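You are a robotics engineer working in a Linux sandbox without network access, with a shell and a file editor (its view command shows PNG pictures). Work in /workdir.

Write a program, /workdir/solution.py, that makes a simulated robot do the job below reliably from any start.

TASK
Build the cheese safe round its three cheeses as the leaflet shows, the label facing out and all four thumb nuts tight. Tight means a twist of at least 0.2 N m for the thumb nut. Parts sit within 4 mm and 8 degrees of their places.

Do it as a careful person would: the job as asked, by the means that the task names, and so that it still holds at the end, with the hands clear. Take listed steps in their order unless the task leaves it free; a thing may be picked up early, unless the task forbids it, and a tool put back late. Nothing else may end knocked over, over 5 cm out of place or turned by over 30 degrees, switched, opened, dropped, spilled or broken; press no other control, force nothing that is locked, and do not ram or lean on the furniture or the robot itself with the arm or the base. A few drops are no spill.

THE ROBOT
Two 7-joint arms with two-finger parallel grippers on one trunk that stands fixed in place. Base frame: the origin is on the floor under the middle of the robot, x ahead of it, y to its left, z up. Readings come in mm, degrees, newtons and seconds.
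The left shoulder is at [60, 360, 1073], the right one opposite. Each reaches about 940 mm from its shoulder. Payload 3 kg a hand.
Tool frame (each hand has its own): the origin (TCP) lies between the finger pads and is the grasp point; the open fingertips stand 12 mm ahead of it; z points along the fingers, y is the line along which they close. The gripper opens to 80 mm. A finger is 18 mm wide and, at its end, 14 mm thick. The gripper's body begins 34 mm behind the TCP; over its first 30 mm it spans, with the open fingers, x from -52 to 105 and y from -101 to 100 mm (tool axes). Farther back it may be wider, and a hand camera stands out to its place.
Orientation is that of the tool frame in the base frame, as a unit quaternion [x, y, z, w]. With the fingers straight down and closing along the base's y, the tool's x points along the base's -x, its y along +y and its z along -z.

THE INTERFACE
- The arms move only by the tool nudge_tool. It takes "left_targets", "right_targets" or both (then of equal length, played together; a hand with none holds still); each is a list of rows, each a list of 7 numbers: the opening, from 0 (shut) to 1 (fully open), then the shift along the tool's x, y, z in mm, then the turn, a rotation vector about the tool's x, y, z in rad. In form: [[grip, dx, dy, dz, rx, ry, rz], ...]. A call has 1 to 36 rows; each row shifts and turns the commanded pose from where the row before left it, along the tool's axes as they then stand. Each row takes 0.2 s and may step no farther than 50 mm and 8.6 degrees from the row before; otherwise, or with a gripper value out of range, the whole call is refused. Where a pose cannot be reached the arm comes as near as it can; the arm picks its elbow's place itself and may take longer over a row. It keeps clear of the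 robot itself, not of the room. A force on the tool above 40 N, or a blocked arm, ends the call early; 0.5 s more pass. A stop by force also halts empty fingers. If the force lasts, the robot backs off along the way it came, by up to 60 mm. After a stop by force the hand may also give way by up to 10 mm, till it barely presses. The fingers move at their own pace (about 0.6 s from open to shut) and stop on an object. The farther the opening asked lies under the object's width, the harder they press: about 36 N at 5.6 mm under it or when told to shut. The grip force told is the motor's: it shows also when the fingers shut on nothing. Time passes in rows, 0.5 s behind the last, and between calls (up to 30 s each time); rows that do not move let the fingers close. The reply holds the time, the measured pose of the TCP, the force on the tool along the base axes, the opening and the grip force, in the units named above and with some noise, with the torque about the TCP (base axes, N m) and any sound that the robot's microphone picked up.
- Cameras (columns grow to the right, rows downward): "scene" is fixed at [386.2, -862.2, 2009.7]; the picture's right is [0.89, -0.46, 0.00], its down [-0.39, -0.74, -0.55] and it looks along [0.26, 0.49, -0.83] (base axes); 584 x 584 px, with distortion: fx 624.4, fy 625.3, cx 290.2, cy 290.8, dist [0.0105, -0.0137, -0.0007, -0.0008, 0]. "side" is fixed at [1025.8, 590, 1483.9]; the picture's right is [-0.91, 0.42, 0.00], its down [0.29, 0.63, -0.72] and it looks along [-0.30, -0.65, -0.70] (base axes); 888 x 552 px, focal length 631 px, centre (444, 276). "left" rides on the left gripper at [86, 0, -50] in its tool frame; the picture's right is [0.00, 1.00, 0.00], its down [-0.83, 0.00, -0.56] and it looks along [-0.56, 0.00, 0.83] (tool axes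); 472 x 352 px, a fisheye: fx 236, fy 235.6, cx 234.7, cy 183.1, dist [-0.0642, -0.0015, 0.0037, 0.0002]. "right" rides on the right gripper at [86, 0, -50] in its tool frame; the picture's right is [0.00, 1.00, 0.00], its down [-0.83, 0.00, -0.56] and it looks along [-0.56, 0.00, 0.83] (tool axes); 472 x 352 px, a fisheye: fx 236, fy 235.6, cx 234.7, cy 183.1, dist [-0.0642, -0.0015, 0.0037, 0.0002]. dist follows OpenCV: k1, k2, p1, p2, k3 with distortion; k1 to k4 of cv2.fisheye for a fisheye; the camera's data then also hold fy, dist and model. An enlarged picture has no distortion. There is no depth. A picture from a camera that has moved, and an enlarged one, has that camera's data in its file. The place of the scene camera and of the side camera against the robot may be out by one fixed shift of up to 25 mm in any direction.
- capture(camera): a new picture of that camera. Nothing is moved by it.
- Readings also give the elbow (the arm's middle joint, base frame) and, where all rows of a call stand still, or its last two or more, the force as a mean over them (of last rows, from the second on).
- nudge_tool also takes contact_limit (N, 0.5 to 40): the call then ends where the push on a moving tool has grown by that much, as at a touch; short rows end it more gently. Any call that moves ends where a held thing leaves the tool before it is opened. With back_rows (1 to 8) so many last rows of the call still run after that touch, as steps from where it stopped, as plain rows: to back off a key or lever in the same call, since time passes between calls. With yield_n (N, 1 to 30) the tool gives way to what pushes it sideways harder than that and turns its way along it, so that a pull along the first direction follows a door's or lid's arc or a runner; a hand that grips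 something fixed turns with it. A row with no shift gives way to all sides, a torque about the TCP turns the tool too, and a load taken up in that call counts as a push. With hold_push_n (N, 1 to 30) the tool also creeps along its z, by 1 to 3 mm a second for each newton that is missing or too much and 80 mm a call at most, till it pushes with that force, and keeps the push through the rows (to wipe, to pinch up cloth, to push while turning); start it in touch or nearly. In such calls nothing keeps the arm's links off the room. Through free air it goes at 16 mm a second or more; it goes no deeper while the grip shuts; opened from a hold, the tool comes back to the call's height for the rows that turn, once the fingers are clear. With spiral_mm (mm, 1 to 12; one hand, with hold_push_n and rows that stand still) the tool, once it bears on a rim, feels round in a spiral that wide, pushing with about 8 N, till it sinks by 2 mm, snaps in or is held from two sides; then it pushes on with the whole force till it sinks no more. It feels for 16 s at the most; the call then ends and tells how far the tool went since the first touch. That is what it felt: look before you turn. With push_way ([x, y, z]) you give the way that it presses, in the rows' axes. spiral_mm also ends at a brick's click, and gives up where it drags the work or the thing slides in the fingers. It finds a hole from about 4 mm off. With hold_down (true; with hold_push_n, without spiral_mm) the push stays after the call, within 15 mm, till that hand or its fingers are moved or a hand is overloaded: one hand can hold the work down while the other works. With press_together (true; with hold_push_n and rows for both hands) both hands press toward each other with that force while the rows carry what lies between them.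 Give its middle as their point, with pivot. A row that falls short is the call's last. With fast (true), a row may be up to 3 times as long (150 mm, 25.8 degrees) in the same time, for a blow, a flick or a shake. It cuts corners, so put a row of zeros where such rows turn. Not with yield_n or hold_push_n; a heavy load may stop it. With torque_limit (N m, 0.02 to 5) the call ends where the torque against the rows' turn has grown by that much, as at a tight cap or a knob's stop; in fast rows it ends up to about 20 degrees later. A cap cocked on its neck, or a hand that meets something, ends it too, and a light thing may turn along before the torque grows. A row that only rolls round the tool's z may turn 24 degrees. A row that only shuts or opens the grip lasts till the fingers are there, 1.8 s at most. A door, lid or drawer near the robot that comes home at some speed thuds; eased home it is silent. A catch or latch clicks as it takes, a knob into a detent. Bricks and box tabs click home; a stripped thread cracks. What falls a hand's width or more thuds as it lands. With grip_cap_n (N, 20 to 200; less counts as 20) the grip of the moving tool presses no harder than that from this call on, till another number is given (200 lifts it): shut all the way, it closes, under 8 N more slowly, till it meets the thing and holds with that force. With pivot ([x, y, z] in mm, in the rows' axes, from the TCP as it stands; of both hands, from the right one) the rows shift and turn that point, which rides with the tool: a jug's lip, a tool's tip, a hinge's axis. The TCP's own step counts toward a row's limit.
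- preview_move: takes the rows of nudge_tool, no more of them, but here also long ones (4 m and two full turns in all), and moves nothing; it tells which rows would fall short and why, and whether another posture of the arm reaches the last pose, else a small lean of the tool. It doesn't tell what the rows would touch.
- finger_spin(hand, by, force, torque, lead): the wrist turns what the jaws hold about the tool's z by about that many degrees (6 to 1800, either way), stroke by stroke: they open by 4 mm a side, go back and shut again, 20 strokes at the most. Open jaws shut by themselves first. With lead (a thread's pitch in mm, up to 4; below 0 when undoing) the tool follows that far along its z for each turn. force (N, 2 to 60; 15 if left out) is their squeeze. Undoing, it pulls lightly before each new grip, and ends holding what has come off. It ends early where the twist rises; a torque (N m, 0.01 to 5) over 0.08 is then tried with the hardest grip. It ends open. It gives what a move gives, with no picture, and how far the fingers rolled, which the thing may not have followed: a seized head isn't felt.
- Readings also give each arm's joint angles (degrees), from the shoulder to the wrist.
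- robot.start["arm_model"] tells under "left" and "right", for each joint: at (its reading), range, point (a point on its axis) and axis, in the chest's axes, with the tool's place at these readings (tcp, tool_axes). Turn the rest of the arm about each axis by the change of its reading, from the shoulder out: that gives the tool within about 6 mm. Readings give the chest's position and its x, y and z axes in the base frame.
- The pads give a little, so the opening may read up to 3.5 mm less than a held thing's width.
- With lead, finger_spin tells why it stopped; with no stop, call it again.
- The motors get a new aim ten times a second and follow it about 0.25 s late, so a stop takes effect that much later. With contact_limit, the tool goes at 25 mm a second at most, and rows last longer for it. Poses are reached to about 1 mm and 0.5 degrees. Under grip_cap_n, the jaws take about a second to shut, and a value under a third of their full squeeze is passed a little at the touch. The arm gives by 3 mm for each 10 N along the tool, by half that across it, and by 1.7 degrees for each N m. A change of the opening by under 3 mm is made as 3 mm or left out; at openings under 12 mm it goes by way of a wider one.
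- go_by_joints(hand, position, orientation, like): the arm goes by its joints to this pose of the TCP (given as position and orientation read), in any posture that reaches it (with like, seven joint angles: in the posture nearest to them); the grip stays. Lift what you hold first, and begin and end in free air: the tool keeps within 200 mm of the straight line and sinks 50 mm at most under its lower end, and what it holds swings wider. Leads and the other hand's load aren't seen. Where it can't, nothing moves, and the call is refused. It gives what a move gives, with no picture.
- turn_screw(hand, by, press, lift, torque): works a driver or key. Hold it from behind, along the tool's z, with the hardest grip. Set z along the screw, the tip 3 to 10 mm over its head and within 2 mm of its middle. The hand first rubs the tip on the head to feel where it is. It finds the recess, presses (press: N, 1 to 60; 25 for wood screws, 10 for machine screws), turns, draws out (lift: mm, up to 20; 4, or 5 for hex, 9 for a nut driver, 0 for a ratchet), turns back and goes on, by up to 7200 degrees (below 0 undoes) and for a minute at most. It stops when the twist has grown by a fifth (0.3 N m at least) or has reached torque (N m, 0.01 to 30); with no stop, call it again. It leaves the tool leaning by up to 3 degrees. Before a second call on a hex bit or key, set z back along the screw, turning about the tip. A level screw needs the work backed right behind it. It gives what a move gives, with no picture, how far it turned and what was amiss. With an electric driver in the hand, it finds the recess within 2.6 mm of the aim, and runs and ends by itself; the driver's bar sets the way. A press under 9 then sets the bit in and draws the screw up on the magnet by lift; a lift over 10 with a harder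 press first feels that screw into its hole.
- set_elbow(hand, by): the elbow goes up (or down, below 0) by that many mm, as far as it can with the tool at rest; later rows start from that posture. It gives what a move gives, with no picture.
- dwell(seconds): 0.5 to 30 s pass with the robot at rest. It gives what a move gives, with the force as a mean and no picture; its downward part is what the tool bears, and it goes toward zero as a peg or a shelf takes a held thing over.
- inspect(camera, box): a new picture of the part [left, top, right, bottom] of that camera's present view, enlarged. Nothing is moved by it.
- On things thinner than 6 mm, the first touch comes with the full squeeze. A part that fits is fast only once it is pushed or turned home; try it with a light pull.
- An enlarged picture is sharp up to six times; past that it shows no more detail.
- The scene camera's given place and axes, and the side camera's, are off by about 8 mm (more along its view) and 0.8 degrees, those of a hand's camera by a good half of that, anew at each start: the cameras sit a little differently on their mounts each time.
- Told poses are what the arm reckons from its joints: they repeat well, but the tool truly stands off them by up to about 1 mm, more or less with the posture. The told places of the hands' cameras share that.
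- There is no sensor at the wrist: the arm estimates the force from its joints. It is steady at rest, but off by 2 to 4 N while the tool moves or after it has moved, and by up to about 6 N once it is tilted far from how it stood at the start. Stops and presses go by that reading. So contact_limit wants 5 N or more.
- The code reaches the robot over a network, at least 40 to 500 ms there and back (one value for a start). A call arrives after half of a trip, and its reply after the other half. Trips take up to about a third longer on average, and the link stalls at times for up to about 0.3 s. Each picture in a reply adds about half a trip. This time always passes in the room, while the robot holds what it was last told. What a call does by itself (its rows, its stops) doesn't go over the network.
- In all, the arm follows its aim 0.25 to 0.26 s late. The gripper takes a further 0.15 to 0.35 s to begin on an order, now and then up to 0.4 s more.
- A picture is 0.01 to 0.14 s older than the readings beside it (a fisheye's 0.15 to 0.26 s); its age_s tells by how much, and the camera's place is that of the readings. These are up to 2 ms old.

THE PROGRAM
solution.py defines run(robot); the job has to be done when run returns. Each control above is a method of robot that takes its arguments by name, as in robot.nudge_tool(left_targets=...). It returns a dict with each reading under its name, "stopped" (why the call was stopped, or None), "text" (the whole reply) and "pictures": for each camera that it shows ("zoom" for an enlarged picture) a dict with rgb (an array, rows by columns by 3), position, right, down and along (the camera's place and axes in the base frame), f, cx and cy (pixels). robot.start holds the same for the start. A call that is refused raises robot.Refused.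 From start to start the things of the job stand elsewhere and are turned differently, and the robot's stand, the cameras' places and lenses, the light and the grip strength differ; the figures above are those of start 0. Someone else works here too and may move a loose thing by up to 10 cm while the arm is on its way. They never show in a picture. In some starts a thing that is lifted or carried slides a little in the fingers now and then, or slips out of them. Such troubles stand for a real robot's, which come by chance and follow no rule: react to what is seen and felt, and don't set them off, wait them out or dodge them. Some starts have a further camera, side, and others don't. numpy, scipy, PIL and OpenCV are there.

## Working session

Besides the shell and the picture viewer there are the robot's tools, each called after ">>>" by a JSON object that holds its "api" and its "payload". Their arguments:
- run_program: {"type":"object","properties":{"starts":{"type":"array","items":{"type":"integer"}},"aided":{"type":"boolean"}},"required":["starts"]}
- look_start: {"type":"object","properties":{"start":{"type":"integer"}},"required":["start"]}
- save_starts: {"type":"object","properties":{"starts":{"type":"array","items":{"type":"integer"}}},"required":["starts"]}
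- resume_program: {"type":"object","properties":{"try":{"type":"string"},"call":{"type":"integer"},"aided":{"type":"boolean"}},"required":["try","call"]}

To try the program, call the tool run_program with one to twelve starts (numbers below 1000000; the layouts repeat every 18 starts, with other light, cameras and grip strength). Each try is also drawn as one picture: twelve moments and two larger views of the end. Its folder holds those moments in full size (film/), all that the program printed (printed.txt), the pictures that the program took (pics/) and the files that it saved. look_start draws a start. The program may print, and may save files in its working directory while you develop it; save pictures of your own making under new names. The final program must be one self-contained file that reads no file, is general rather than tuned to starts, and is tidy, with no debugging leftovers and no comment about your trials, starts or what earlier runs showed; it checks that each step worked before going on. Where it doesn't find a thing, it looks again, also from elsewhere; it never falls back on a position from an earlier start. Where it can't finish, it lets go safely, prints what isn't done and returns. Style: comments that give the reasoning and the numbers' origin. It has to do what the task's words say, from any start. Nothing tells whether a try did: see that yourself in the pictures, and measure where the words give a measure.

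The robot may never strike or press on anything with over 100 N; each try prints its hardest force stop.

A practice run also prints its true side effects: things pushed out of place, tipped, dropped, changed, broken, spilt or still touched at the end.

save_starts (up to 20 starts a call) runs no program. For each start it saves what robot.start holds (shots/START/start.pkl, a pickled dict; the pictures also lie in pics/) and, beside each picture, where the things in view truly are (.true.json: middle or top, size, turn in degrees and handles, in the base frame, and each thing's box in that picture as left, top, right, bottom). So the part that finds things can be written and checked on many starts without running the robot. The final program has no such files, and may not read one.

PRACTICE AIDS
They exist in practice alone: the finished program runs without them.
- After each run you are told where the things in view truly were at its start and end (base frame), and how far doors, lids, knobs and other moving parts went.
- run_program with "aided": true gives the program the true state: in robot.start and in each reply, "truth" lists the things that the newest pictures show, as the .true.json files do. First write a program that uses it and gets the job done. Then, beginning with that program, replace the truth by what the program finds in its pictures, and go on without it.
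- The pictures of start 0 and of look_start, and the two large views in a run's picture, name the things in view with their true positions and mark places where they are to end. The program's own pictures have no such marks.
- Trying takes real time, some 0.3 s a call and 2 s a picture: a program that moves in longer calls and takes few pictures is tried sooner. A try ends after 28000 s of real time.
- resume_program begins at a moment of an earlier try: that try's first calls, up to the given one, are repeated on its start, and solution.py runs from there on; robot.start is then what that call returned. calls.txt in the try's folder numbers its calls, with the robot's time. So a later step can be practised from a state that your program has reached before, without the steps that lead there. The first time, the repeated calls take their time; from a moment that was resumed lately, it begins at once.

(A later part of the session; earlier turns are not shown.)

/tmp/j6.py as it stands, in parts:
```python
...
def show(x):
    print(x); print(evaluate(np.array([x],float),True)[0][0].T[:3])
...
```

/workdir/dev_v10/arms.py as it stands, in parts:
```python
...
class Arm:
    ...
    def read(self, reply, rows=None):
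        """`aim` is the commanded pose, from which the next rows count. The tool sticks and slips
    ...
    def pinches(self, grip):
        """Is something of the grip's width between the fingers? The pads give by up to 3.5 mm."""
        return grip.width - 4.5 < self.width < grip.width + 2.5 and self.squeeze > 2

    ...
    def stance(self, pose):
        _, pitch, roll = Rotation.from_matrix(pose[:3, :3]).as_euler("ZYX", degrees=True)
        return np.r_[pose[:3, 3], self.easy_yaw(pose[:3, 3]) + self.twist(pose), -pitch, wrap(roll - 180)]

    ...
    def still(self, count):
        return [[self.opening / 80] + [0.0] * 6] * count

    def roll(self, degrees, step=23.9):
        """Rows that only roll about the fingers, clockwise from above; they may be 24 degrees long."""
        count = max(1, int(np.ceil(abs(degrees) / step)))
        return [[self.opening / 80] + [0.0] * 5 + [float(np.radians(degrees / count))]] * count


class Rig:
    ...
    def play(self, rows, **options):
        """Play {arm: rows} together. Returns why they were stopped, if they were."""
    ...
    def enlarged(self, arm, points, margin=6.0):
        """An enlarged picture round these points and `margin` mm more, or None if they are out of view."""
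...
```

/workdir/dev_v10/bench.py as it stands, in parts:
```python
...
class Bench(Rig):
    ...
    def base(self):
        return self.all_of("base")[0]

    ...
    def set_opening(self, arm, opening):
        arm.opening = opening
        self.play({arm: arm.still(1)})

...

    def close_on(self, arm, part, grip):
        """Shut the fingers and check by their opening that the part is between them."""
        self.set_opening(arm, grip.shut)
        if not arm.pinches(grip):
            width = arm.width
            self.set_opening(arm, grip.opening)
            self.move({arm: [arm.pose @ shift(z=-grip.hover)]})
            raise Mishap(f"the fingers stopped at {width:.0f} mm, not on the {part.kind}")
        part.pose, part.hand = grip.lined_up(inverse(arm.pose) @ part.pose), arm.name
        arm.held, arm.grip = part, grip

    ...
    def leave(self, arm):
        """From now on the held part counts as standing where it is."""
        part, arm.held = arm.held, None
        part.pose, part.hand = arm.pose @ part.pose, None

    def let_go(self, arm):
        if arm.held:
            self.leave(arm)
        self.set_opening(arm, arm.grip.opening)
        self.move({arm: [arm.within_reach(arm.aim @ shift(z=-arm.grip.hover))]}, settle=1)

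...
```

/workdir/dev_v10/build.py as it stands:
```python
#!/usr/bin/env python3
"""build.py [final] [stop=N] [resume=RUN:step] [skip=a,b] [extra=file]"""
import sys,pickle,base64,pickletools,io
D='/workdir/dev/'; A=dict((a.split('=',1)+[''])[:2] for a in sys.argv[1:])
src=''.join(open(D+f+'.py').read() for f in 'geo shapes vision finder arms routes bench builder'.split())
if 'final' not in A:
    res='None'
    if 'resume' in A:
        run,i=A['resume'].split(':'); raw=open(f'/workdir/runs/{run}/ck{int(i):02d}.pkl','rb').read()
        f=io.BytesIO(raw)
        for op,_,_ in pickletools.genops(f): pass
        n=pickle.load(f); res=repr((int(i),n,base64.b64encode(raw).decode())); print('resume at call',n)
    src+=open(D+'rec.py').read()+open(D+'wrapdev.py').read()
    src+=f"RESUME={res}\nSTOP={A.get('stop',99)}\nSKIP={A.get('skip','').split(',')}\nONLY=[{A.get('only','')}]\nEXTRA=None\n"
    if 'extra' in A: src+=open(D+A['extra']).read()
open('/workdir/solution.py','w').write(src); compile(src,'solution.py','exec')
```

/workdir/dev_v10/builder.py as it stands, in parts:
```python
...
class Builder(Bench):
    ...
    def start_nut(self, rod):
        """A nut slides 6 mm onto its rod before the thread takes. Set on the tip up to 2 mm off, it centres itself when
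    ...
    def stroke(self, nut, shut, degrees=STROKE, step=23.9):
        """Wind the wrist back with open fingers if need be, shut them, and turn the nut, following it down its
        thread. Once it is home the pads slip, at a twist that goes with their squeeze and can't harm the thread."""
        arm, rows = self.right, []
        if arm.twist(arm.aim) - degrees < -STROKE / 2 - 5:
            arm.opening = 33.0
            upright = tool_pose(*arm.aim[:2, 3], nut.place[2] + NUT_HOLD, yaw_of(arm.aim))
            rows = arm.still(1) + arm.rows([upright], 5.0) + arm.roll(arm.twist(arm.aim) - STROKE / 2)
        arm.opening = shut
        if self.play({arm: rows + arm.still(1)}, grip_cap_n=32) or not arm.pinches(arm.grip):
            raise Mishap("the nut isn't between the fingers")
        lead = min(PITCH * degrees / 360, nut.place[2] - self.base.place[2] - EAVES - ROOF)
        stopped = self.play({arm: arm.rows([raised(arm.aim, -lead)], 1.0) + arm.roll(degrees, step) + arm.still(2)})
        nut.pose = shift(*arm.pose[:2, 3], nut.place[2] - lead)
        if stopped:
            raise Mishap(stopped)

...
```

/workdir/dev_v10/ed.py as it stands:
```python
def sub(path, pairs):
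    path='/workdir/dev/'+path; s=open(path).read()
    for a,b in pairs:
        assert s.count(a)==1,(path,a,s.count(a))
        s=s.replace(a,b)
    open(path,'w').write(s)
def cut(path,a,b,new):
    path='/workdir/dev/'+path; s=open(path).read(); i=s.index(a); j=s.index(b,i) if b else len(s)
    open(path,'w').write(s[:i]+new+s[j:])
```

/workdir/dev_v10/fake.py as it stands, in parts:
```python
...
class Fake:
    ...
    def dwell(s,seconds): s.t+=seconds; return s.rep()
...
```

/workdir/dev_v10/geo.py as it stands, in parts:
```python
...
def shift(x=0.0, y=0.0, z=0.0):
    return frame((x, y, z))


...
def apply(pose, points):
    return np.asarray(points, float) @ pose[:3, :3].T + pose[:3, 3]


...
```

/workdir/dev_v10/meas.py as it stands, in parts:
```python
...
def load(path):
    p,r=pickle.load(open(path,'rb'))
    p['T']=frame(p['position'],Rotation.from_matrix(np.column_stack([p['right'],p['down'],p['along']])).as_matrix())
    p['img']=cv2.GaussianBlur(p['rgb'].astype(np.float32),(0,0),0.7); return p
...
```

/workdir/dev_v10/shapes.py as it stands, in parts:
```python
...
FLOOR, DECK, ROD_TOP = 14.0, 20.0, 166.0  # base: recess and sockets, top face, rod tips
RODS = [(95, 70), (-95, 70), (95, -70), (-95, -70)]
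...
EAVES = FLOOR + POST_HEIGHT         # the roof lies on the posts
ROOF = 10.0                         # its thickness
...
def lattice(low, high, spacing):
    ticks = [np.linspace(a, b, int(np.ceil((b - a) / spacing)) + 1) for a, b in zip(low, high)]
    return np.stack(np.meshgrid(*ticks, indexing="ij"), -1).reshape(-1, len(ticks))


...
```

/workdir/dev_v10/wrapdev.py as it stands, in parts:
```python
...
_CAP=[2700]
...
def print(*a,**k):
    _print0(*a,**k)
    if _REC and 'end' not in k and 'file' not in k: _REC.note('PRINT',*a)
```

```bash
cd /workdir; echo ----; cat dev/x3.py; echo ----; head -c 1500 dev/x2.py; echo; ls runs | tr '\n' ' '
```

```text
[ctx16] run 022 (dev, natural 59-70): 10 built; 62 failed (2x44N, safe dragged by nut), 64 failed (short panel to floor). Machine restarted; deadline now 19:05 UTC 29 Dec
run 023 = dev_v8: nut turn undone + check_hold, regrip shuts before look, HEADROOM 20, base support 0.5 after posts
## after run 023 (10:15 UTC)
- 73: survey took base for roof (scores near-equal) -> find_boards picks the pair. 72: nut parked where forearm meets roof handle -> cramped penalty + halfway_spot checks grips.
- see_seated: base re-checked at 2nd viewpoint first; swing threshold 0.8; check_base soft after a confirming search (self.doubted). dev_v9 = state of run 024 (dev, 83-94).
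----
def EXTRA(b,S):
    if S not in ONLY: return
    arm=b.right; R=b.robot; N=R.note; nut=b.in_work
    N('===== 21 extra')
    g=nut_grips()[0]; yaw=arm.easy_yaw(nut.place)+100
    b.travel(arm,tool_pose(*nut.place[:2],nut.place[2]+60,yaw),38); b.reach_round(arm,tool_pose(*nut.place[:2],nut.place[2]+15,yaw),g)
    if S==ONLY[0]:
        for tq in (.25,.4):
            r=R.finger_spin(hand='right',by=90,force=15,torque=tq,lead=1.0); arm.read(r)
            N('SPIN',tq,r['stopped'],arm.stance(arm.pose),{k:v for k,v in r.items() if k[:4] not in ('left','ches','text','pict','righ')})
    else:
        b.set_opening(arm,0)
        for k in range(14):
            b.play({arm:arm.roll(1.5)+arm.still(2)})
        for k in range(4):
            b.play({arm:arm.roll(10,2)+arm.still(2)})
    b.set_opening(arm,38); b.lift(arm,40)
----
def EXTRA(b):
    arm=b.right; R=b.robot; base=b.base; N=R.note
    key=int(round(R.start['left_position'][0]*10)); 
    off={5571:0.0}.get(key,None)
    import os,re
    S=int(re.search(r'start(\d+)',os.getcwd()).group(1)) if 'start' in os.getcwd() else key
    off=[0,0.8,1.5,2.2,0,1.0][S%6]; N('S',S,os.getcwd(),'off',off)
    def roll(deg,dz=0): 
        n=int(np.ceil(abs(deg)/23.9)); return [[arm.opening/80,0,0,dz/n,0,0,float(np.radians(deg/n))]]*n
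    nut=min(b.all_of('nut'),key=lambda p:np.linalg.norm(p.place-arm.shoulder))
    y0=arm.easy_yaw(nut.place)
    side=Part('nut',nut.pose,shape=RodEnd(rounds=[(0,0,[(12.3,1),(12.3,12)])],spacing=.7))
    views=[]
    for yaw in (y0-90,y0,y0+90):
        b.travel(arm,tool_pose(*nut.place[:2],TABLE+59,yaw),38); views.append(b.enlarged(arm,apply(nut.pose,nut.shape.skin),8))
        if len(views)==1: b.look(arm,[nut]); side.pose=nut.pose
    for vs in (views[:2],views[1:],views): fit(vs,{side:STANDING_ROUND},[],3)
    fit(views,{nut:spread(10,10,3,.1,.1,.01)},[],3)
    nut.pose=placed(*side.place[:2],TABLE,y0+90); g=Grip(tool_pose(0,0,15,0),25,16)
    b.reach_round(arm,nut.pose@g.pose,g); b.close_on(arm,nut,g); N('held',_e(np.eye(4),nut.pose@turn('x',180)))
    b.enlarged(arm,apply(b.pose_of(nut),nut.shape.skin),6)
    b.lift(arm,15)
    rod=min(RODS,key=lambda r:np.linalg.norm(apply(base.pose,(*r,0))-arm.shoulder))
    tip=Part('rod end',base.pose@shift(*rod,ROD_TOP)); y0=arm.easy_yaw(tip.place)
    for it in range(2):
        vie
002_start0 003_start0 004_start0 005_start0 005_start11 005_start12 005_start14 005_start2 005_start5 006_start0 007_start0 007_start1 007_start10 007_start13 007_start15 007_start16 007_start3 007_start4 007_start6 007_start7 007_start8 007_start9 008_start0 008_start13 009_start13 010_start13 011_start0 011_start1 011_start11 011_start2 011_start3 011_start5 012_start0 012_start1 012_start11 012_start2 012_start3 012_start5 013_start0 013_start1 013_start2 013_start3 013_start4 013_start5 014_start18 014_start19 014_start20 014_start21 014_start22 014_start23 015_start0 015_start2 015_start21 015_start23 015_start4 015_start5 016_start18 016_start20 016_start24 016_start25 017_start26 017_start27 017_start28 017_start29 017_start30 017_start31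 017_start32 017_start33 017_start34 017_start35 017_start36 017_start37 018_start38 018_start39 018_start40 018_start41 018_start42 018_start43 018_start44 018_start45 018_start46 018_start47 018_start48 018_start49 019_start29 019_start30 019_start38 019_start39 019_start40 019_start41 019_start42 019_start43 019_start44 019_start49 019_start50 019_start51 020_start30 020_start31 020_start33 020_start35 020_start38 020_start40 020_start43 020_start44 020_start49 020_start50 020_start51 020_start52 021_start33 021_start34 021_start35 021_start43 021_start50 021_start52 021_start53 021_start54 021_start55 021_start56 021_start57 021_start58 022_start59 022_start60 022_start61 022_start62 022_start63 022_start64 022_start65 022_start66 022_start67 022_start68 022_start69 022_start70 023_start71 023_start72 023_start73 023_start74 023_start75 023_start76 023_start77 023_start78 023_start79 023_start80 023_start81 023_start82 024_start83 024_start84 024_start85 024_start86 024_start87 024_start88 024_start89 024_start90 024_start91 024_start92 024_start93 024_start94 025_start100 025_start101 025_start102 025_start103 025_start104 025_start105 025_start106 025_start95 025_start96 025_start97 025_start98 025_start99 
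```

```bash
cd /workdir && for s in 22 23; do echo "== $s"; awk '/===== 21/{p=1} p' runs/014_start$s/log.txt | sed 's/  */ /g' | cut -c1-230 | head -32; done; echo; awk '/===== 19 /{p=1} /===== 20 /{p=0} p' runs/025_start100/log.txt | grep play | sed 's/  */ /g; s/{.*//' | tail -75 | cut -c1-130
```

```text
== 22
[395 908] ===== 21 extra
[396 911] play r6 [ 607.8 -350.8 954.2 325.67 0.08 0.14] w37.6 g0.0 F[ 3. -2.1 0.3] M[0.36 0.12 0.09] 
[397 912] play r1 [ 608.2 -350.3 929.6 326.28 -0.22 -0.07] w37.6 g0.2 F[ 3.3 -3.4 -0.1] M[ 0.44 0.27 -0.03] 
[398 914] play r6 [ 608. -351.3 908.8 326.03 -0.19 -0.18] w37.6 g0.0 F[ 2.1 -2.1 1.1] M[0.37 0.18 0.02] {'contact_limit': 7.0} 
[399 923] SPIN 0.25 None [ 607.8 -350.3 908.4 236.05 -0. 0. ] {'stopped': None, 'clock': 922.9, 'fingers rolled': 90.0, 'strokes': 2}
[400 931] SPIN 0.4 None [ 607.9 -350.7 908.3 145.7 -0.22 -0.07] {'stopped': None, 'clock': 931.1, 'fingers rolled': 90.0, 'strokes': 2}
[401 932] play r1 [ 607.9 -350.7 908.3 145.7 -0.22 -0.07] w38.0 g0.0 F[ 1.3 -2.4 1.1] M[0.43 0.04 0.03] 
[402 933] play r2 [ 607.3 -350.6 948.2 145.7 -0.22 -0.07] w38.0 g0.1 F[ 1.7 -3.1 -1.8] M[ 0.25 0.12 -0.07] 
[403 934] play l1 [ 640.3 469.4 1020.8 180. -0. 0. ] w39.1 g0.1 F[-0.7 -0.1 -0.1] M[ 0.04 -0.07 -0.07] 
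[404 935] play l2 [ 640.4 470.4 1019.7 180. -0. 0. ] w39.1 g0.2 F[-0.7 0. 0.2] M[ 0.03 -0.19 -0.01] 
[405 936] play r1 [ 607.3 -350.6 948.2 145.7 -0.22 -0.07] w38.0 g0.1 F[ 1.6 -2.9 -1.5] M[ 0.23 0.1 -0.09] 
[406 938] play r6 [ 631.6 -539.8 1020.9 180.34 0.23 0.11] w38.0 g0.1 F[ 0.8 -1.4 0.5] M[0.15 0.05 0.23] 
[406 938] PRINT DONE 938
== 23
[453 982] ===== 21 extra
[454 984] play r2 [ 620.4 -334.3 953.9 327.84 0.11 0.03] w37.8 g0.1 F[-1.4 -1. 0.6] M[ 0.18 -0.25 -0.27] 
[455 984] play r1 [ 620.4 -333.5 928.8 327.26 -0. 0. ] w37.8 g0.1 F[-0.4 -0.6 2.7] M[ 0.03 -0.12 -0.17] 
[456 986] play r5 [ 620.6 -334. 908.9 327.73 -0.11 -0.03] w37.8 g0.0 F[-0.1 0.1 3.8] M[-0.09 -0.2 -0.11] {'contact_limit': 7.0} 
[457 988] play r1 [ 620.5 -334.1 909. 327.84 -0.11 -0.03] w23.5 g43.2 F[-0.1 -0.2 3.7] M[ 0.08 -0.23 -0.03] 
[458 989] play r3 [ 620.5 -334. 909. 326.76 -0.11 -0.03] w23.7 g42.5 F[-0.4 -0.4 3.1] M[-0.16 -0.15 0.11] 
[459 990] play r3 [ 620.5 -334. 909. 325.34 -0.11 -0.03] w23.7 g42.9 F[-0.7 0.2 3.1] M[-0.3 -0.02 0.14] 
[460 992] play r3 [ 620.5 -334. 909. 323.89 -0. 0. ] w23.7 g43.0 F[-1. 0.5 3.3] M[-0.36 0.03 0.23] 
[461 993] play r3 [ 620.5 -334. 909. 322.44 -0. 0. ] w23.7 g42.9 F[-1. 0.5 2.6] M[-0.13 -0.29 0.3 ] 
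[462 994] play r3 [ 620.5 -334. 909. 320.74 -0. 0. ] w23.7 g43.3 F[ 0.1 -0.1 3.1] M[-0.27 0.04 0.14] 
[463 996] play r3 [ 620.4 -333.9 909. 319.14 -0. 0. ] w23.9 g42.8 F[0.6 0.6 2.7] M[-0.08 -0.15 0.19] 
[464 997] play r3 [ 620.4 -333.9 909. 317.69 -0. 0. ] w23.9 g43.0 F[1.1 0.3 2.4] M[-0.22 0.03 0.05] 
[465 998] play r3 [ 620.4 -333.8 909. 316.1 -0. 0. ] w24.1 g42.6 F[-0.3 -0.2 2.3] M[-0.14 -0.07 0.03] 
[466 1000] play r3 [ 620.3 -333.8 909. 314.57 -0. 0. ] w24.1 g42.9 F[ 0.7 -0.1 2.4] M[-0.03 -0.11 0.15] 
[467 1001] play r3 [ 620.3 -333.8 909. 312.97 -0. 0. ] w24.1 g43.0 F[0.3 0.3 2.5] M[-0.06 -0.12 0.1 ] 
[468 1002] play r3 [ 620.3 -333.7 909. 311.33 -0. 0. ] w24.1 g43.3 F[0.3 1.2 1.5] M[-0.27 0.05 0.04] 
[469 1004] play r3 [ 620.3 -333.7 909. 309.95 0.1 0.05] w24.1 g43.5 F[-1.3 0.7 1.8] M[-0.06 -0.18 -0.07] 
[470 1005] play r3 [ 620.3 -333.7 909. 308.56 0.1 0.05] w24.1 g43.1 F[-0.6 0.5 2.1] M[-0.06 -0.09 0.12] 
[471 1006] play r3 [ 620.3 -333.7 909. 307.02 0.1 0.05] w24.1 g42.7 F[-0.2 0.2 2.3] M[ 0.02 -0.07 0.02] 
[472 1008] play r7 [ 620.5 -333.8 909. 297.07 0.1 0.06] w23.5 g43.0 F[ 0.3 -0.6 1.6] M[ 0.24 -0.03 0.04] 
[473 1010] play r7 [ 620.6 -333.8 909. 287.09 -0. 0. ] w23.9 g43.4 F[-0.2 -1.5 2.2] M[0.16 0.24 0.12] 
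[474 1012] play r7 [ 620.6 -333.8 909. 276.65 -0. 0. ] w24.1 g42.6 F[ 0.7 -0.7 0.1] M[ 0.17 -0.02 -0.02] 
[475 1015] play r7 [ 620.6 -334. 909. 267. -0. 0. ] w23.5 g42.9 F[ 0.1 -1.5 1.6] M[ 0.18 0.07 -0.15] 
[476 1016] play r1 [ 620.6 -334. 909. 266.51 -0. 0. ] w37.6 g0.0 F[-0.3 -1.5 1.6] M[ 0.23 -0.07 -0.24] 
[477 1017] play r2 [ 620.4 -333.9 949.1 266.51 -0. 0. ] w37.6 g0.1 F[ 0.9 -2.2 -1.6] M[ 0.32 -0.11 -0.18] 
[478 1018] play l1 [ 642.4 471.3 1017.7 179.77 0.11 0.11] w37.8 g0.0 F[ 1.6 0.6 -0.4] M[-0.18 0.18 0.2 ] 
[479 1019] play l2 [ 640.2 469.9 1019.6 179.77 0.11 0.11] w37.8 g0.0 F[ 1.9 0.5 -0.3] M[-0.09 0.19 0.19] 
[480 1020] play r1 [ 620.6 -333.8 948.9 266.51 -0. 0. ] w37.6 g0.1 F[ 0.8 -2.2 -1.5] M[ 0.31 -0.12 -0.18] 
[481 1023] play r12 [ 630.9 -540.6 1020.3 180. 0.11 -0.11] w37.6 g0.0 F[ 0.5 -0.8 0.5] M[ 0.08 -0.01 -0.31] 
[481 1023] PRINT DONE 1023

[593 1186] play r15 [ 605.6 -536.1 910. 67. 0.03 0.25] w24.3 g19.0 F[0.3 0.9 0.7] M[-0.06 -0.04 -0.12] 
[594 1191] play r15 [ 605.3 -535.6 909.5 347.26 -0. 0. ] w23.9 g19.6 F[-0.8 0.1 0.1] M[ 0.09 -0.26 0.04] 
[595 1195] play r15 [ 605.7 -536.1 908.7 67.57 -0.19 0.13] w23.9 g19.1 F[-0.4 1.2 -0.1] M[-0.2 0.04 0.03] 
[596 1200] play r15 [ 605.4 -535.8 909.3 347.26 -0. 0. ] w24.3 g18.9 F[-0.6 0.7 0.1] M[-0.07 -0.05 0.08] 
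[597 1204] play r15 [ 605.3 -536.1 909.4 67.16 0.25 -0.03] w24.3 g18.5 F[-1.8 -0.5 -0.3] M[-0.1 0.08 0.3 ] 
[598 1208] play r15 [ 605.6 -535.9 908.9 347.03 0.01 -0.11] w23.9 g24.1 F[-0.5 0.8 0.4] M[-0.14 -0.05 0.06] 
[599 1214] play r27 [ 605.3 -536. 908.8 67.32 -0.1 0.06] w23.9 g24.6 F[-4.1 0.8 1.5] M[-0.14 -0.14 0.45] 
[600 1219] play r15 [ 605.8 -535.8 909.3 347.14 0.01 -0.11] w23.9 g24.3 F[-0.8 -0.7 -0.5] M[ 0.01 -0.07 0. ] 
[601 1221] play r6 [ 605.8 -535.8 909.3 341.36 -0. 0. ] w23.9 g23.9 F[-1.1 0.3 -0.2] M[-0.12 -0.08 0.04] 
[602 1222] play r1 [ 605.8 -535.9 909.3 341.24 0.02 -0.11] w32.7 g0.2 F[-1.1 0.2 -0.1] M[ 0.03 -0.12 -0.01] 
[603 1224] play r1 [ 605.8 -535.8 909.3 341.24 0.02 -0.11] w23.9 g24.3 F[-1.2 0.3 -0.1] M[ 0.16 -0.15 0.09] 
[604 1226] play r6 [ 605.8 -535.9 909.3 335.29 -0.09 -0.14] w23.9 g24.0 F[-1.7 -1.5 -0.3] M[ 0.14 -0.21 0.16] 
[605 1227] play r1 [ 605.8 -535.9 909.3 335.29 -0.09 -0.14] w33.1 g0.0 F[-1.6 -0.9 -0.4] M[ 0.1 -0.17 0.06] 
[606 1228] play r1 [ 605.8 -535.9 909.3 335.29 -0.09 -0.14] w23.9 g24.1 F[-1.7 -1.2 -0.4] M[ 0.21 -0.24 0.11] 
[607 1230] play r6 [ 605.7 -535.9 909.3 329.15 -0.11 -0.03] w24.3 g23.8 F[-1.1 0.9 0.5] M[-0.16 -0.13 0.18] 
[608 1232] play r1 [ 605.7 -535.9 909.3 329.15 -0.11 -0.03] w33.4 g0.1 F[-1.3 0.6 0.4] M[-0.04 -0.2 0.15] 
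[609 1233] play r1 [ 605.7 -535.9 909.3 329.15 -0.11 -0.03] w24.3 g23.5 F[-1.2 0.6 0.5] M[ 0.05 -0.25 0.25] 
[610 1235] play r6 [ 605.7 -535.9 909.2 323.17 -0.11 -0.04] w24.3 g23.9 F[-1.6 -0.4 0. ] M[-0.12 -0.13 0.13] 
[611 1236] play r1 [ 605.6 -535.9 909.2 323.17 -0.11 -0.04] w33.4 g0.1 F[-1.5 0. 0.1] M[-0.02 -0.19 0.2 ] 
[612 1238] play r1 [ 605.6 -535.9 909.2 323.17 -0.07 -0.14] w24.3 g23.5 F[-1.4 0. 0.1] M[-0.12 -0.13 0.15] 
[613 1239] play r6 [ 605.6 -535.9 909.2 316.93 -0.11 -0.04] w23.9 g23.8 F[-1.9 0.3 -0.1] M[ 0.15 -0.28 0.17] 
[614 1241] play r1 [ 605.6 -536. 909.2 316.93 -0.11 -0.04] w33.1 g0.1 F[-2. 0.1 -0.2] M[ 0.07 -0.23 0.15] 
[615 1242] play r1 [ 605.6 -535.9 909.2 316.93 -0.11 -0.04] w23.9 g24.1 F[-2. 0.3 -0.2] M[ 0.12 -0.26 0.17] 
[616 1244] play r6 [ 605.5 -535.9 909.2 311.33 -0.26 0.01] w23.9 g24.0 F[-2.2 -0.8 -0.1] M[-0.1 0. 0.12] 
[617 1245] play r1 [ 605.5 -535.9 909.1 310.97 -0.1 -0.05] w32.7 g0.1 F[-2.1 -0.4 -0.1] M[ 0.05 -0.09 0.14] 
[618 1246] play r1 [ 605.5 -535.9 909.1 310.97 -0.1 -0.05] w23.9 g24.2 F[-2.1 -0.3 -0.1] M[-0.04 -0.02 0.05] 
[619 1248] play r6 [ 605.5 -535.9 909.1 305.38 -0.15 0.05] w23.9 g24.2 F[-0.9 0.5 -0.3] M[-0.08 -0.19 0.3 ] 
[620 1250] play r1 [ 605.5 -535.9 909.1 304.82 -0.15 0.05] w33.1 g0.1 F[-1.2 0.7 -0.1] M[-0.08 -0.2 0.1 ] 
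[621 1251] play r1 [ 605.5 -535.9 909.1 304.87 -0.15 0.05] w23.9 g23.7 F[-1.1 0.6 -0.1] M[-0.02 -0.27 0.11] 
[622 1253] play r6 [ 605.4 -535.8 909.1 299.33 -0.26 -0.02] w24.3 g24.0 F[-2.1 1.3 -0.2] M[-0.19 -0.2 0.18] 
[623 1255] play r1 [ 605.4 -535.8 909.1 298.82 -0.26 -0.02] w33.4 g0.1 F[-1.8 1.4 -0.3] M[-0.16 -0.28 0.17] 
[624 1258] play r6 [ 605.7 -535.8 909.3 347.26 0.35 -0.08] w24.3 g18.4 F[ 0.7 -0.7 1.2] M[ 0.06 0.05 -0.07] 
[625 1261] play r15 [ 605.2 -535.5 908.8 67.41 0.03 -0.16] w23.9 g18.0 F[-0.7 0.5 -0.7] M[-0.07 -0.03 0.12] 
[626 1266] play r15 [ 605.4 -536. 909.1 347.03 -0.2 -0.25] w24.3 g18.8 F[0.3 0.2 0.8] M[-0.01 -0.03 0.15] 
[627 1270] play r15 [ 604.9 -535.8 909.3 67.16 -0.25 0.03] w23.9 g17.6 F[-5.2 0.8 -0.3] M[-0.05 -0.11 0.18] 
[628 1275] play r15 [ 605. -536.1 909.3 347.14 -0. 0. ] w24.3 g23.8 F[-3. -0.7 -1.9] M[-0.24 -0.17 0.02] 
[629 1281] play r27 [ 604.9 -535.5 909. 67.16 -0.1 0.06] w23.9 g24.3 F[-4.7 0.8 1.9] M[-0.16 -0.15 0.37] 
[630 1286] play r15 [ 605.6 -535.9 909.1 347.03 0.14 -0.21] w24.3 g23.9 F[-1.6 -1.1 0.4] M[-0.25 -0.05 0.01] 
[631 1288] play r6 [ 605.8 -536.1 909.1 341.36 0.13 -0.09] w23.9 g23.7 F[0.2 1. 0.1] M[0.02 0.11 0.04] 
[632 1289] play r1 [ 605.8 -536.1 909.1 341.24 0.13 -0.09] w32.7 g0.1 F[0.3 1.4 0. ] M[-0.14 0.15 -0.02] 
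[633 1291] play r1 [ 605.8 -536.1 909.1 341.24 0.13 -0.09] w23.9 g23.6 F[0.2 1.3 0.2] M[0.03 0.12 0.02] 
[634 1293] play r6 [ 605.8 -536.2 909.1 335.51 0.02 -0.11] w23.9 g24.5 F[0.5 0.8 1.1] M[-0.23 0.1 0.24] 
[635 1294] play r1 [ 605.8 -536.1 909.1 335.04 0.02 -0.11] w33.1 g0.0 F[0.6 1.4 1.1] M[-0.12 0.05 0.07] 
[636 1295] play r1 [ 605.7 -536.2 909.1 335.04 0.02 -0.11] w23.9 g24.1 F[0.4 1.5 1.2] M[-0.01 -0.01 0.23] 
[637 1297] play r6 [ 605.7 -536.3 909.1 329.51 0.03 -0.11] w24.3 g24.1 F[0.6 1.3 1.3] M[-0.05 -0.05 0.28] 
[638 1298] play r1 [ 605.6 -536.3 909.1 328.9 0.03 -0.11] w33.4 g0.0 F[0.5 1.5 1.4] M[-0.08 0.02 0.1 ] 
[639 1300] play r1 [ 606. -536.2 909.1 328.9 0.14 -0.08] w24.3 g23.6 F[ 3. -0.6 1.1] M[-0.12 0.11 0.07] 
[640 1302] play r6 [ 605.6 -536.1 909.1 323.17 0.14 -0.07] w24.3 g23.6 F[-0.1 0.5 1.3] M[-0.08 -0.01 0.1 ] 
[641 1303] play r1 [ 605.6 -536.1 909.1 323.17 0.14 -0.07] w33.4 g0.1 F[0.1 1.1 1.2] M[ 0.02 -0.07 0.14] 
[642 1304] play r1 [ 605.6 -536.1 909.1 323.17 0.14 -0.07] w24.3 g24.0 F[0.1 1.2 1.2] M[-0.06 -0.02 0.07] 
[643 1306] play r6 [ 605.7 -536.4 909.1 317.29 0.15 -0.07] w24.3 g23.7 F[-0.7 -1.6 0.4] M[-0.16 0.17 0.04] 
[644 1308] play r1 [ 605.9 -535.9 909. 317.18 0.15 -0.06] w33.1 g0.0 F[ 0.5 -0.3 0.1] M[ 0.03 -0.03 0.03] 
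[645 1309] play r1 [ 605.6 -536.3 909. 317.18 0.08 -0.21] w24.3 g23.9 F[-1. -1.4 0.4] M[ 0.07 -0.07 -0.01] 
[646 1311] play r6 [ 605.5 -536.3 909. 311.23 0.21 0.09] w23.9 g24.0 F[-2.7 -3.2 0.3] M[-0.05 -0.02 0.23] 
[647 1313] play r1 [ 605.5 -536.3 909. 311.07 0.16 0.2 ] w32.7 g0.1 F[0.5 0.1 0.2] M[-0.09 0. 0.13] 
[648 1315] play r1 [ 605.4 -536.3 909. 311.07 0.21 0.09] w23.9 g23.3 F[ 0.3 -0.1 0.2] M[ 0.02 -0.08 0.14] 
[649 1317] play r6 [ 605.6 -536.8 909. 305.59 0.26 0. ] w23.9 g24.3 F[-1.4 -1.8 0.4] M[-0.08 -0.09 0.22] 
[650 1318] play r1 [ 605.6 -535.2 908.8 305.08 -0.2 -0.11] w33.1 g0.1 F[-0.7 0.8 0.2] M[-0.1 -0.13 0.15] 
[651 1319] play r1 [ 605. -536. 909. 305.08 -0.2 -0.11] w23.9 g23.6 F[-2.5 -0.9 -0.1] M[-0.02 -0.16 0.22] 
[652 1321] play r6 [ 605.3 -536.6 908.9 299.33 0.16 -0.04] w24.3 g24.3 F[-4.8 -2.4 1.5] M[-0.25 -0.08 0.3 ] 
[653 1323] play r1 [ 605.3 -536.5 908.9 299.33 0.16 -0.04] w33.4 g0.0 F[-1.2 0.7 1.2] M[-0.16 -0.18 0.23] 
[654 1326] play r6 [ 605.4 -535.8 908.5 346.9 -0. 0. ] w24.3 g18.9 F[-1.9 -1.4 0.6] M[ 0.24 -0.28 0.03] 
[655 1330] play r15 [ 604.2 -535.8 910.3 66.84 -0.13 0.22] w23.9 g18.4 F[-4.3 2.5 0.5] M[-0.17 0.06 0.3 ] 
[656 1336] play r15 [ 606.1 -535.9 910.6 347.03 0.11 0.01] w24.3 g18.7 F[0.1 1.1 1.4] M[-0.14 0.02 -0.09] 
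[657 1340] play r15 [ 604.4 -535.4 909.1 67.16 -0.1 0.06] w23.9 g17.1 F[-6.3 -0.6 1.3] M[ 0.15 -0.18 0.08] 
[658 1345] play r15 [ 605.3 -536.4 908.7 347.03 0.21 0.14] w24.3 g24.2 F[-2.8 -0.6 0.7] M[-0.13 -0.03 0.03] 
[659 1352] play r27 [ 604.3 -535.9 908. 67.25 -0.1 0.06] w23.9 g24.2 F[-5.3 -3.1 0.9] M[ 0. -0.29 0.11] 
[660 1357] play r15 [ 605.4 -536.2 908.5 347.03 -0.21 -0.14] w24.3 g24.3 F[-0.9 0.5 1.4] M[-0.13 -0.05 0.02] 
[661 1359] play r6 [ 605.4 -536.4 908.5 341.11 -0.21 -0.15] w23.9 g23.8 F[-3. -1.8 1.5] M[ 0.24 -0.2 0.12] 
[662 1360] play r1 [ 605.8 -535.8 908.5 341.11 -0.21 -0.15] w33.1 g0.1 F[-0.8 -0.3 0.8] M[ 0.06 -0.15 0.08] 
[663 1361] play r1 [ 605.6 -536.3 908.6 341. -0.21 -0.15] w23.9 g23.8 F[-1.8 -1.7 0.6] M[-0.06 -0.14 -0.01] 
[664 1363] play r6 [ 605.3 -536.3 908.6 335.76 0.22 0.05] w23.9 g23.8 F[ 0.6 -3. 0.7] M[-0.1 -0.02 0.38] 
[665 1365] play r1 [ 606.2 -535.7 908.6 335.18 -0.14 0.09] w33.1 g0.1 F[-0.7 -0.1 0. ] M[-0.18 -0.07 0.04] 
[666 1366] play r1 [ 606.2 -535.8 908.6 335.18 -0.14 0.09] w38.0 g0.0 F[-0.7 -0.1 0. ] M[-0.18 -0.06 0.03] 
[667 1367] play r2 [ 605.4 -535.8 954.3 335.18 -0.14 0.09] w38.0 g0.2 F[-0.5 0.2 -1.4] M[ 0.01 -0.14 -0.01] 
```

```bash
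cd /workdir; cat dev/rec.py; python3 - <<'EOF'
import json,glob
f=sorted(glob.glob('/workdir/shots/0/pics/*right*.true.json')+glob.glob('/workdir/shots/0/*right*.true.json'))[0]
d=json.load(open(f)); print(f); 
L=d if isinstance(d,list) else d.get('things',d)
print([t['name'] for t in L]); print([t for t in L if 'nut' in t['name'] or 'roof' in t['name']])
EOF
grep -n "truth" dev/x4t.py | head -8 | cut -c1-260; grep -l "TRUE\|truth" runs/*/log.txt | head
```

```text
# ---------------------------------------------------------------- dev wrapper
import pickle as _pickle, time as _time, traceback as _traceback
class Recorder:
    def __init__(s, robot):
        s._r=robot; s.start=robot.start; s.Refused=robot.Refused; s.n=0; s.clock=robot.start.get('clock',0)
        s.f=open('record.pkl','wb'); s.log=open('log.txt','w'); s._dump('start',{},robot.start)
    def _dump(s,name,kw,r):
        if isinstance(r,dict):
            r=dict(r); r['pictures']={c:{**{k:v for k,v in p.items() if k!='rgb'},'png':cv2.imencode('.png',p['rgb'])[1]} for c,p in r.get('pictures',{}).items()}
        _pickle.dump((name,kw,r),s.f); s.f.flush()
    def note(s,*a):
        print(f'[{s.n} {s.clock:.0f}]',*a,file=s.log); s.log.flush()
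    def __getattr__(s,name):
        def call(**kw):
            try: r=getattr(s._r,name)(**kw)
            except s.Refused as e:
                s.n+=1; s._dump(name,kw,str(e)); s.note('REFUSED',name,e); raise
            s.n+=1; s.clock=r.get('clock',s.clock); s._dump(name,kw,r); s.last=r
            if r.get('stopped'): s.note('stopped',name,r['stopped'][:110])
            return r
        return call
/workdir/shots/0/pics/000_right.true.json
['cheese safe base', 'grooved post', 'grooved post', 'grooved post', 'grooved post', 'slatted rack', 'goat cheese', 'ashed cheese', 'washed cheese', 'long gauze panel', 'short gauze panel', 'short gauze panel', 'labelled gauze panel', 'cheese safe roof', 'thumb nut', 'thumb nut']
[{'name': 'cheese safe roof', 'centre': [832.0, -442.0, 757.0], 'size': [236.0, 186.0, 34.0], 'yaw': -101.0, 'tilt': 0, 'foot_top_z': [740.0, 774.0], 'box': [96, 213, 194, 278]}, {'name': 'thumb nut', 'centre': [620.0, -21.0, 749.0], 'size': [25.0, 25.0, 18.0], 'yaw': -112.0, 'tilt': 0, 'foot_top_z': [740.0, 758.0], 'box': [326, 174, 340, 188]}, {'name': 'thumb nut', 'centre': [599.0, 32.0, 749.0], 'size': [25.0, 25.0, 18.0], 'yaw': -76.0, 'tilt': 0, 'foot_top_z': [740.0, 758.0], 'box': [351, 164, 365, 179]}]
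5:    t=R.last.get('truth') or []
38:        if i==0: N('TRUTHKEYS',type(R.last.get('truth')),str(R.last.get('truth'))[:600])
```

```bash
cd /workdir && cat > /tmp/e3.py <<'EOF'
exec(open('dev/ed.py').read())
sub('bench.py',[
('''    def close_on(self, arm, part, grip):
''','''    def has_shut_on(self, arm, grip):
        """The gripper begins up to 0.4 s late now and then, so its squeeze gets that much longer to show."""
        return arm.pinches(grip) or not self.play({arm: arm.still(2)}) and arm.pinches(grip)

    def close_on(self, arm, part, grip):
'''),
('''        if not arm.pinches(grip):
            width = arm.width''','''        if not self.has_shut_on(arm, grip):
            width = arm.width''')])
sub('builder.py',[
('grip_cap_n=32) or not arm.pinches(arm.grip):','grip_cap_n=32) or not self.has_shut_on(arm, arm.grip):')])
EOF
python3 /tmp/e3.py
cat > dev/x6.py <<'EOF'
def EXTRA(b,S):
    arm=b.right; R=b.robot; N=R.note; _CAP[0]=1e9
    def truth(tag,rod,pic=False):
        place=apply(b.base.pose,(*rod,ROD_TOP-9))
        def pick():
            T=R.last.get('truth') or []
            return [t for t in T if 'nut' in t['name'] and np.hypot(*(np.array(t['centre'][:2])-place[:2]))<15],[t for t in T if 'roof' in t['name']]
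        if pic or not pick()[0]: b.enlarged(arm,place+lattice((-12,-12,-8),(12,12,8),8),6)
        n,r=pick()
        N('T',tag,'nut',[(t['yaw'],t['centre'][2]) for t in n],'roof',[t['yaw'] for t in r],'tool %.2f Mz %.2f g %.0f w %.1f'%(arm.stance(arm.pose)[3],arm.moment[2],arm.squeeze,arm.width))
    for k,rod in enumerate(RODS[:2]):
        N('=====',30+k,'exp')
        nut=b.start_nut(rod); b.leave(arm); truth('on',rod,True)
        for i in range(8): b.stroke(nut,22.0); truth('light',rod,i>5)
        b.stroke(nut,0.0,step=12); truth('firm',rod); truth('firm pic',rod,True)
        for i in range(8):
            b.stroke(nut,0.0,6,2); truth('felt held',rod); b.set_opening(arm,33.0); truth('felt open',rod)
        arm.read(R.dwell(seconds=20)); truth('rested',rod,True)
        # hardest grip
        arm.opening=0.0; b.play({arm:arm.still(1)},grip_cap_n=200); b.play({arm:arm.still(3)}); truth('hard shut',rod)
        b.play({arm:arm.roll(60,8)+arm.still(2)}); truth('hard 60',rod); b.set_opening(arm,33.0); truth('hard open',rod,True)
        b.set_opening(arm,0.0); b.play({arm:arm.roll(-100,8)+arm.still(2)}); truth('undone',rod); b.set_opening(arm,33.0); truth('undone open',rod,True)
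        b.set_opening(arm,0.0)
        for i in range(36):
            b.play({arm:arm.roll(4 if i<12 else 2.5,2)+arm.still(1)}); truth('step',rod)
            if i%6==5: b.set_opening(arm,33.0); truth('step open',rod); b.set_opening(arm,0.0)
        b.let_go(arm); truth('end',rod,True); nut.seat=shift(*rod,EAVES+ROOF)
        if k==0 and R.clock>750: break
EOF
python3 dev/build.py stop=17 "skip=goat cheese,ashed cheese,washed cheese,long panel,short panel,labelled panel" extra=x6.py && cd dev && timeout 200 python3 fake.py 6 2>&1 | tail -12 | cut -c1-250; grep -c "^\[.*\] T " /tmp/fake_start6/log.txt
```

```text
0 look round 0; 1 clear the roof out of the way 21; 2 bring the base within reach 0; 3 rack 25; 4 slide the base to the work place 16; 8 post 1 36; 9 post 2 56; 10 post 3 61; 11 post 4 58; 16 roof 30; 
sim 834.1999999999975 moves 349 pics 204 cpu 7.648793458938599
RANGE left [-6, 2, -26, 58, -18, 37, -165] [31, 59, 23, 126, 6, 68, 4]
RANGE right [-33, 1, -27, 60, -21, 26, -176] [26, 64, 29, 128, 21, 76, 87]
{'roof': [856.0, 419.0, 363.0], 'rack': [715.0, 337.0, 216.0], 'post': [3619.0, 1862.0, 1633.0], 'nut': [1273.0, 820.0, 665.0]}

J6 [(48, 13, 97), (46, 17, 101), (38, 2, 117)]
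loose nuts [[604.0, 111.0, 740.0], [729.0, 63.0, 740.0]] base [ 674. -451.  740.]
152
```

>>> {"api": "run_program", "payload": {"starts": [96,105], "aided": true}}

```text
start 96: the program ran to its end; ended at 779 s after 519 calls; force stops 0; side effects: none; picture: runs/026_start96/film.png
truly, at the start (base frame, mm): cheese safe base middle [824.0, -131.0, 823.0], turned -87.0 degrees; grooved post middle [712.0, 135.0, 805.0], turned -74.0 degrees; grooved post middle [691.0, 53.0, 805.0], turned 99.0 degrees; grooved post middle [635.0, 211.0, 805.0], turned -34.0 degrees; grooved post middle [701.0, 199.0, 805.0], turned 171.0 degrees; slatted rack middle [628.0, -454.0, 754.0], turned -93.0 degrees; goat cheese middle [616.0, -191.0, 763.0], turned -85.0 degrees; ashed cheese middle [623.0, -266.0, 772.0], turned -85.0 degrees; washed cheese middle [610.0, -117.0, 766.0], turned -85.0 degrees; long gauze panel middle [817.0, 318.0, 810.0], turned 17.0 degrees; short gauze panel middle [832.0, 269.0, 810.0], turned 17.0 degrees; short gauze panel middle [847.0, 219.0, 810.0], turned 17.0 degrees; labelled gauze panel middle [864.0, 164.0, 810.0], turned 17.0 degrees; cheese safe roof middle [813.0, -411.0, 757.0], turned -92.0 degrees; thumb nut middle [610.0, -42.0, 749.0], turned -96.0 degrees; thumb nut middle [604.0, 111.0, 749.0], turned -70.0 degrees
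truly, at the end (base frame, mm): cheese safe base middle [677.0, -452.0, 823.0], turned -93.0 degrees; grooved post middle [752.0, -361.0, 819.0], turned 177.0 degrees; grooved post middle [742.0, -550.0, 819.0], turned 87.0 degrees; grooved post middle [611.0, -354.0, 819.0], turned -92.0 degrees; grooved post middle [603.0, -543.0, 819.0], turned -2.0 degrees; slatted rack middle [676.0, -453.0, 768.0], turned -93.0 degrees; goat cheese middle [616.0, -191.0, 763.0], turned -85.0 degrees; ashed cheese middle [623.0, -266.0, 772.0], turned -85.0 degrees; washed cheese middle [610.0, -117.0, 766.0], turned -85.0 degrees; long gauze panel middle [817.0, 318.0, 810.0], turned 17.0 degrees; short gauze panel middle [832.0, 269.0, 810.0], turned 17.0 degrees; short gauze panel middle [847.0, 219.0, 810.0], turned 17.0 degrees; labelled gauze panel middle [864.0, 164.0, 810.0], turned 17.0 degrees; cheese safe roof middle [676.0, -452.0, 901.0], turned -93.0 degrees; thumb nut middle [742.0, -550.0, 903.0], turned -56.0 degrees; thumb nut middle [604.0, 111.0, 749.0], turned -70.0 degrees
0 look round 17; 1 clear the roof out of the way 27; 2 bring the base within reach 0; 3 rack 21; 4 slide the base to the work place 15; 8 post 1 41; 9 post 2 55; 10 post 3 62; 11 post 4 53; 16 roof 27;

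start 105: the program ran to its end; ended at 831 s after 523 calls; force stops 0; side effects: none; picture: runs/026_start105/film.png
truly, at the start (base frame, mm): cheese safe base middle [837.0, -112.0, 823.0], turned -75.0 degrees; grooved post middle [676.0, 63.0, 805.0], turned -108.0 degrees; grooved post middle [622.0, 140.0, 805.0], turned 91.0 degrees; grooved post middle [597.0, 214.0, 805.0], turned -22.0 degrees; grooved post middle [596.0, 272.0, 805.0], turned -176.0 degrees; slatted rack middle [642.0, -468.0, 754.0], turned -75.0 degrees; goat cheese middle [626.0, -170.0, 763.0], turned -91.0 degrees; ashed cheese middle [625.0, -245.0, 772.0], turned -91.0 degrees; washed cheese middle [627.0, -95.0, 766.0], turned -91.0 degrees; long gauze panel middle [858.0, 298.0, 810.0], turned -23.0 degrees; short gauze panel middle [838.0, 250.0, 810.0], turned -23.0 degrees; short gauze panel middle [818.0, 202.0, 810.0], turned -23.0 degrees; labelled gauze panel middle [795.0, 149.0, 810.0], turned -23.0 degrees; cheese safe roof middle [854.0, -431.0, 757.0], turned -86.0 degrees; thumb nut middle [627.0, -3.0, 749.0], turned -82.0 degrees; thumb nut middle [728.0, 61.0, 749.0], turned -65.0 degrees
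truly, at the end (base frame, mm): cheese safe base middle [678.0, -421.0, 823.0], turned -91.0 degrees; grooved post middle [746.0, -517.0, 819.0], turned 88.0 degrees; grooved post middle [750.0, -327.0, 819.0], turned 178.0 degrees; grooved post middle [606.0, -514.0, 819.0], turned -2.0 degrees; grooved post middle [610.0, -324.0, 819.0], turned -91.0 degrees; slatted rack middle [677.0, -420.0, 768.0], turned -91.0 degrees; goat cheese middle [626.0, -170.0, 763.0], turned -91.0 degrees; ashed cheese middle [625.0, -245.0, 772.0], turned -91.0 degrees; washed cheese middle [627.0, -95.0, 766.0], turned -91.0 degrees; long gauze panel middle [858.0, 298.0, 810.0], turned -23.0 degrees; short gauze panel middle [838.0, 250.0, 810.0], turned -23.0 degrees; short gauze panel middle [818.0, 202.0, 810.0], turned -23.0 degrees; labelled gauze panel middle [795.0, 149.0, 810.0], turned -23.0 degrees; cheese safe roof middle [678.0, -420.0, 901.0], turned -91.0 degrees; thumb nut middle [750.0, -328.0, 903.0], turned 45.0 degrees; thumb nut middle [728.0, 61.0, 749.0], turned -65.0 degrees
0 look round 18; 1 clear the roof out of the way 29; 2 bring the base within reach 15; 3 rack 24; 4 slide the base to the work place 15; 8 post 1 41; 9 post 2 43; Starting the step again: stopped in row 25 (right hand): the held thing left the tool; the commanded pose is now the measured one.
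10 post 3 83; 11 post 4 56; 16 roof 28;
```

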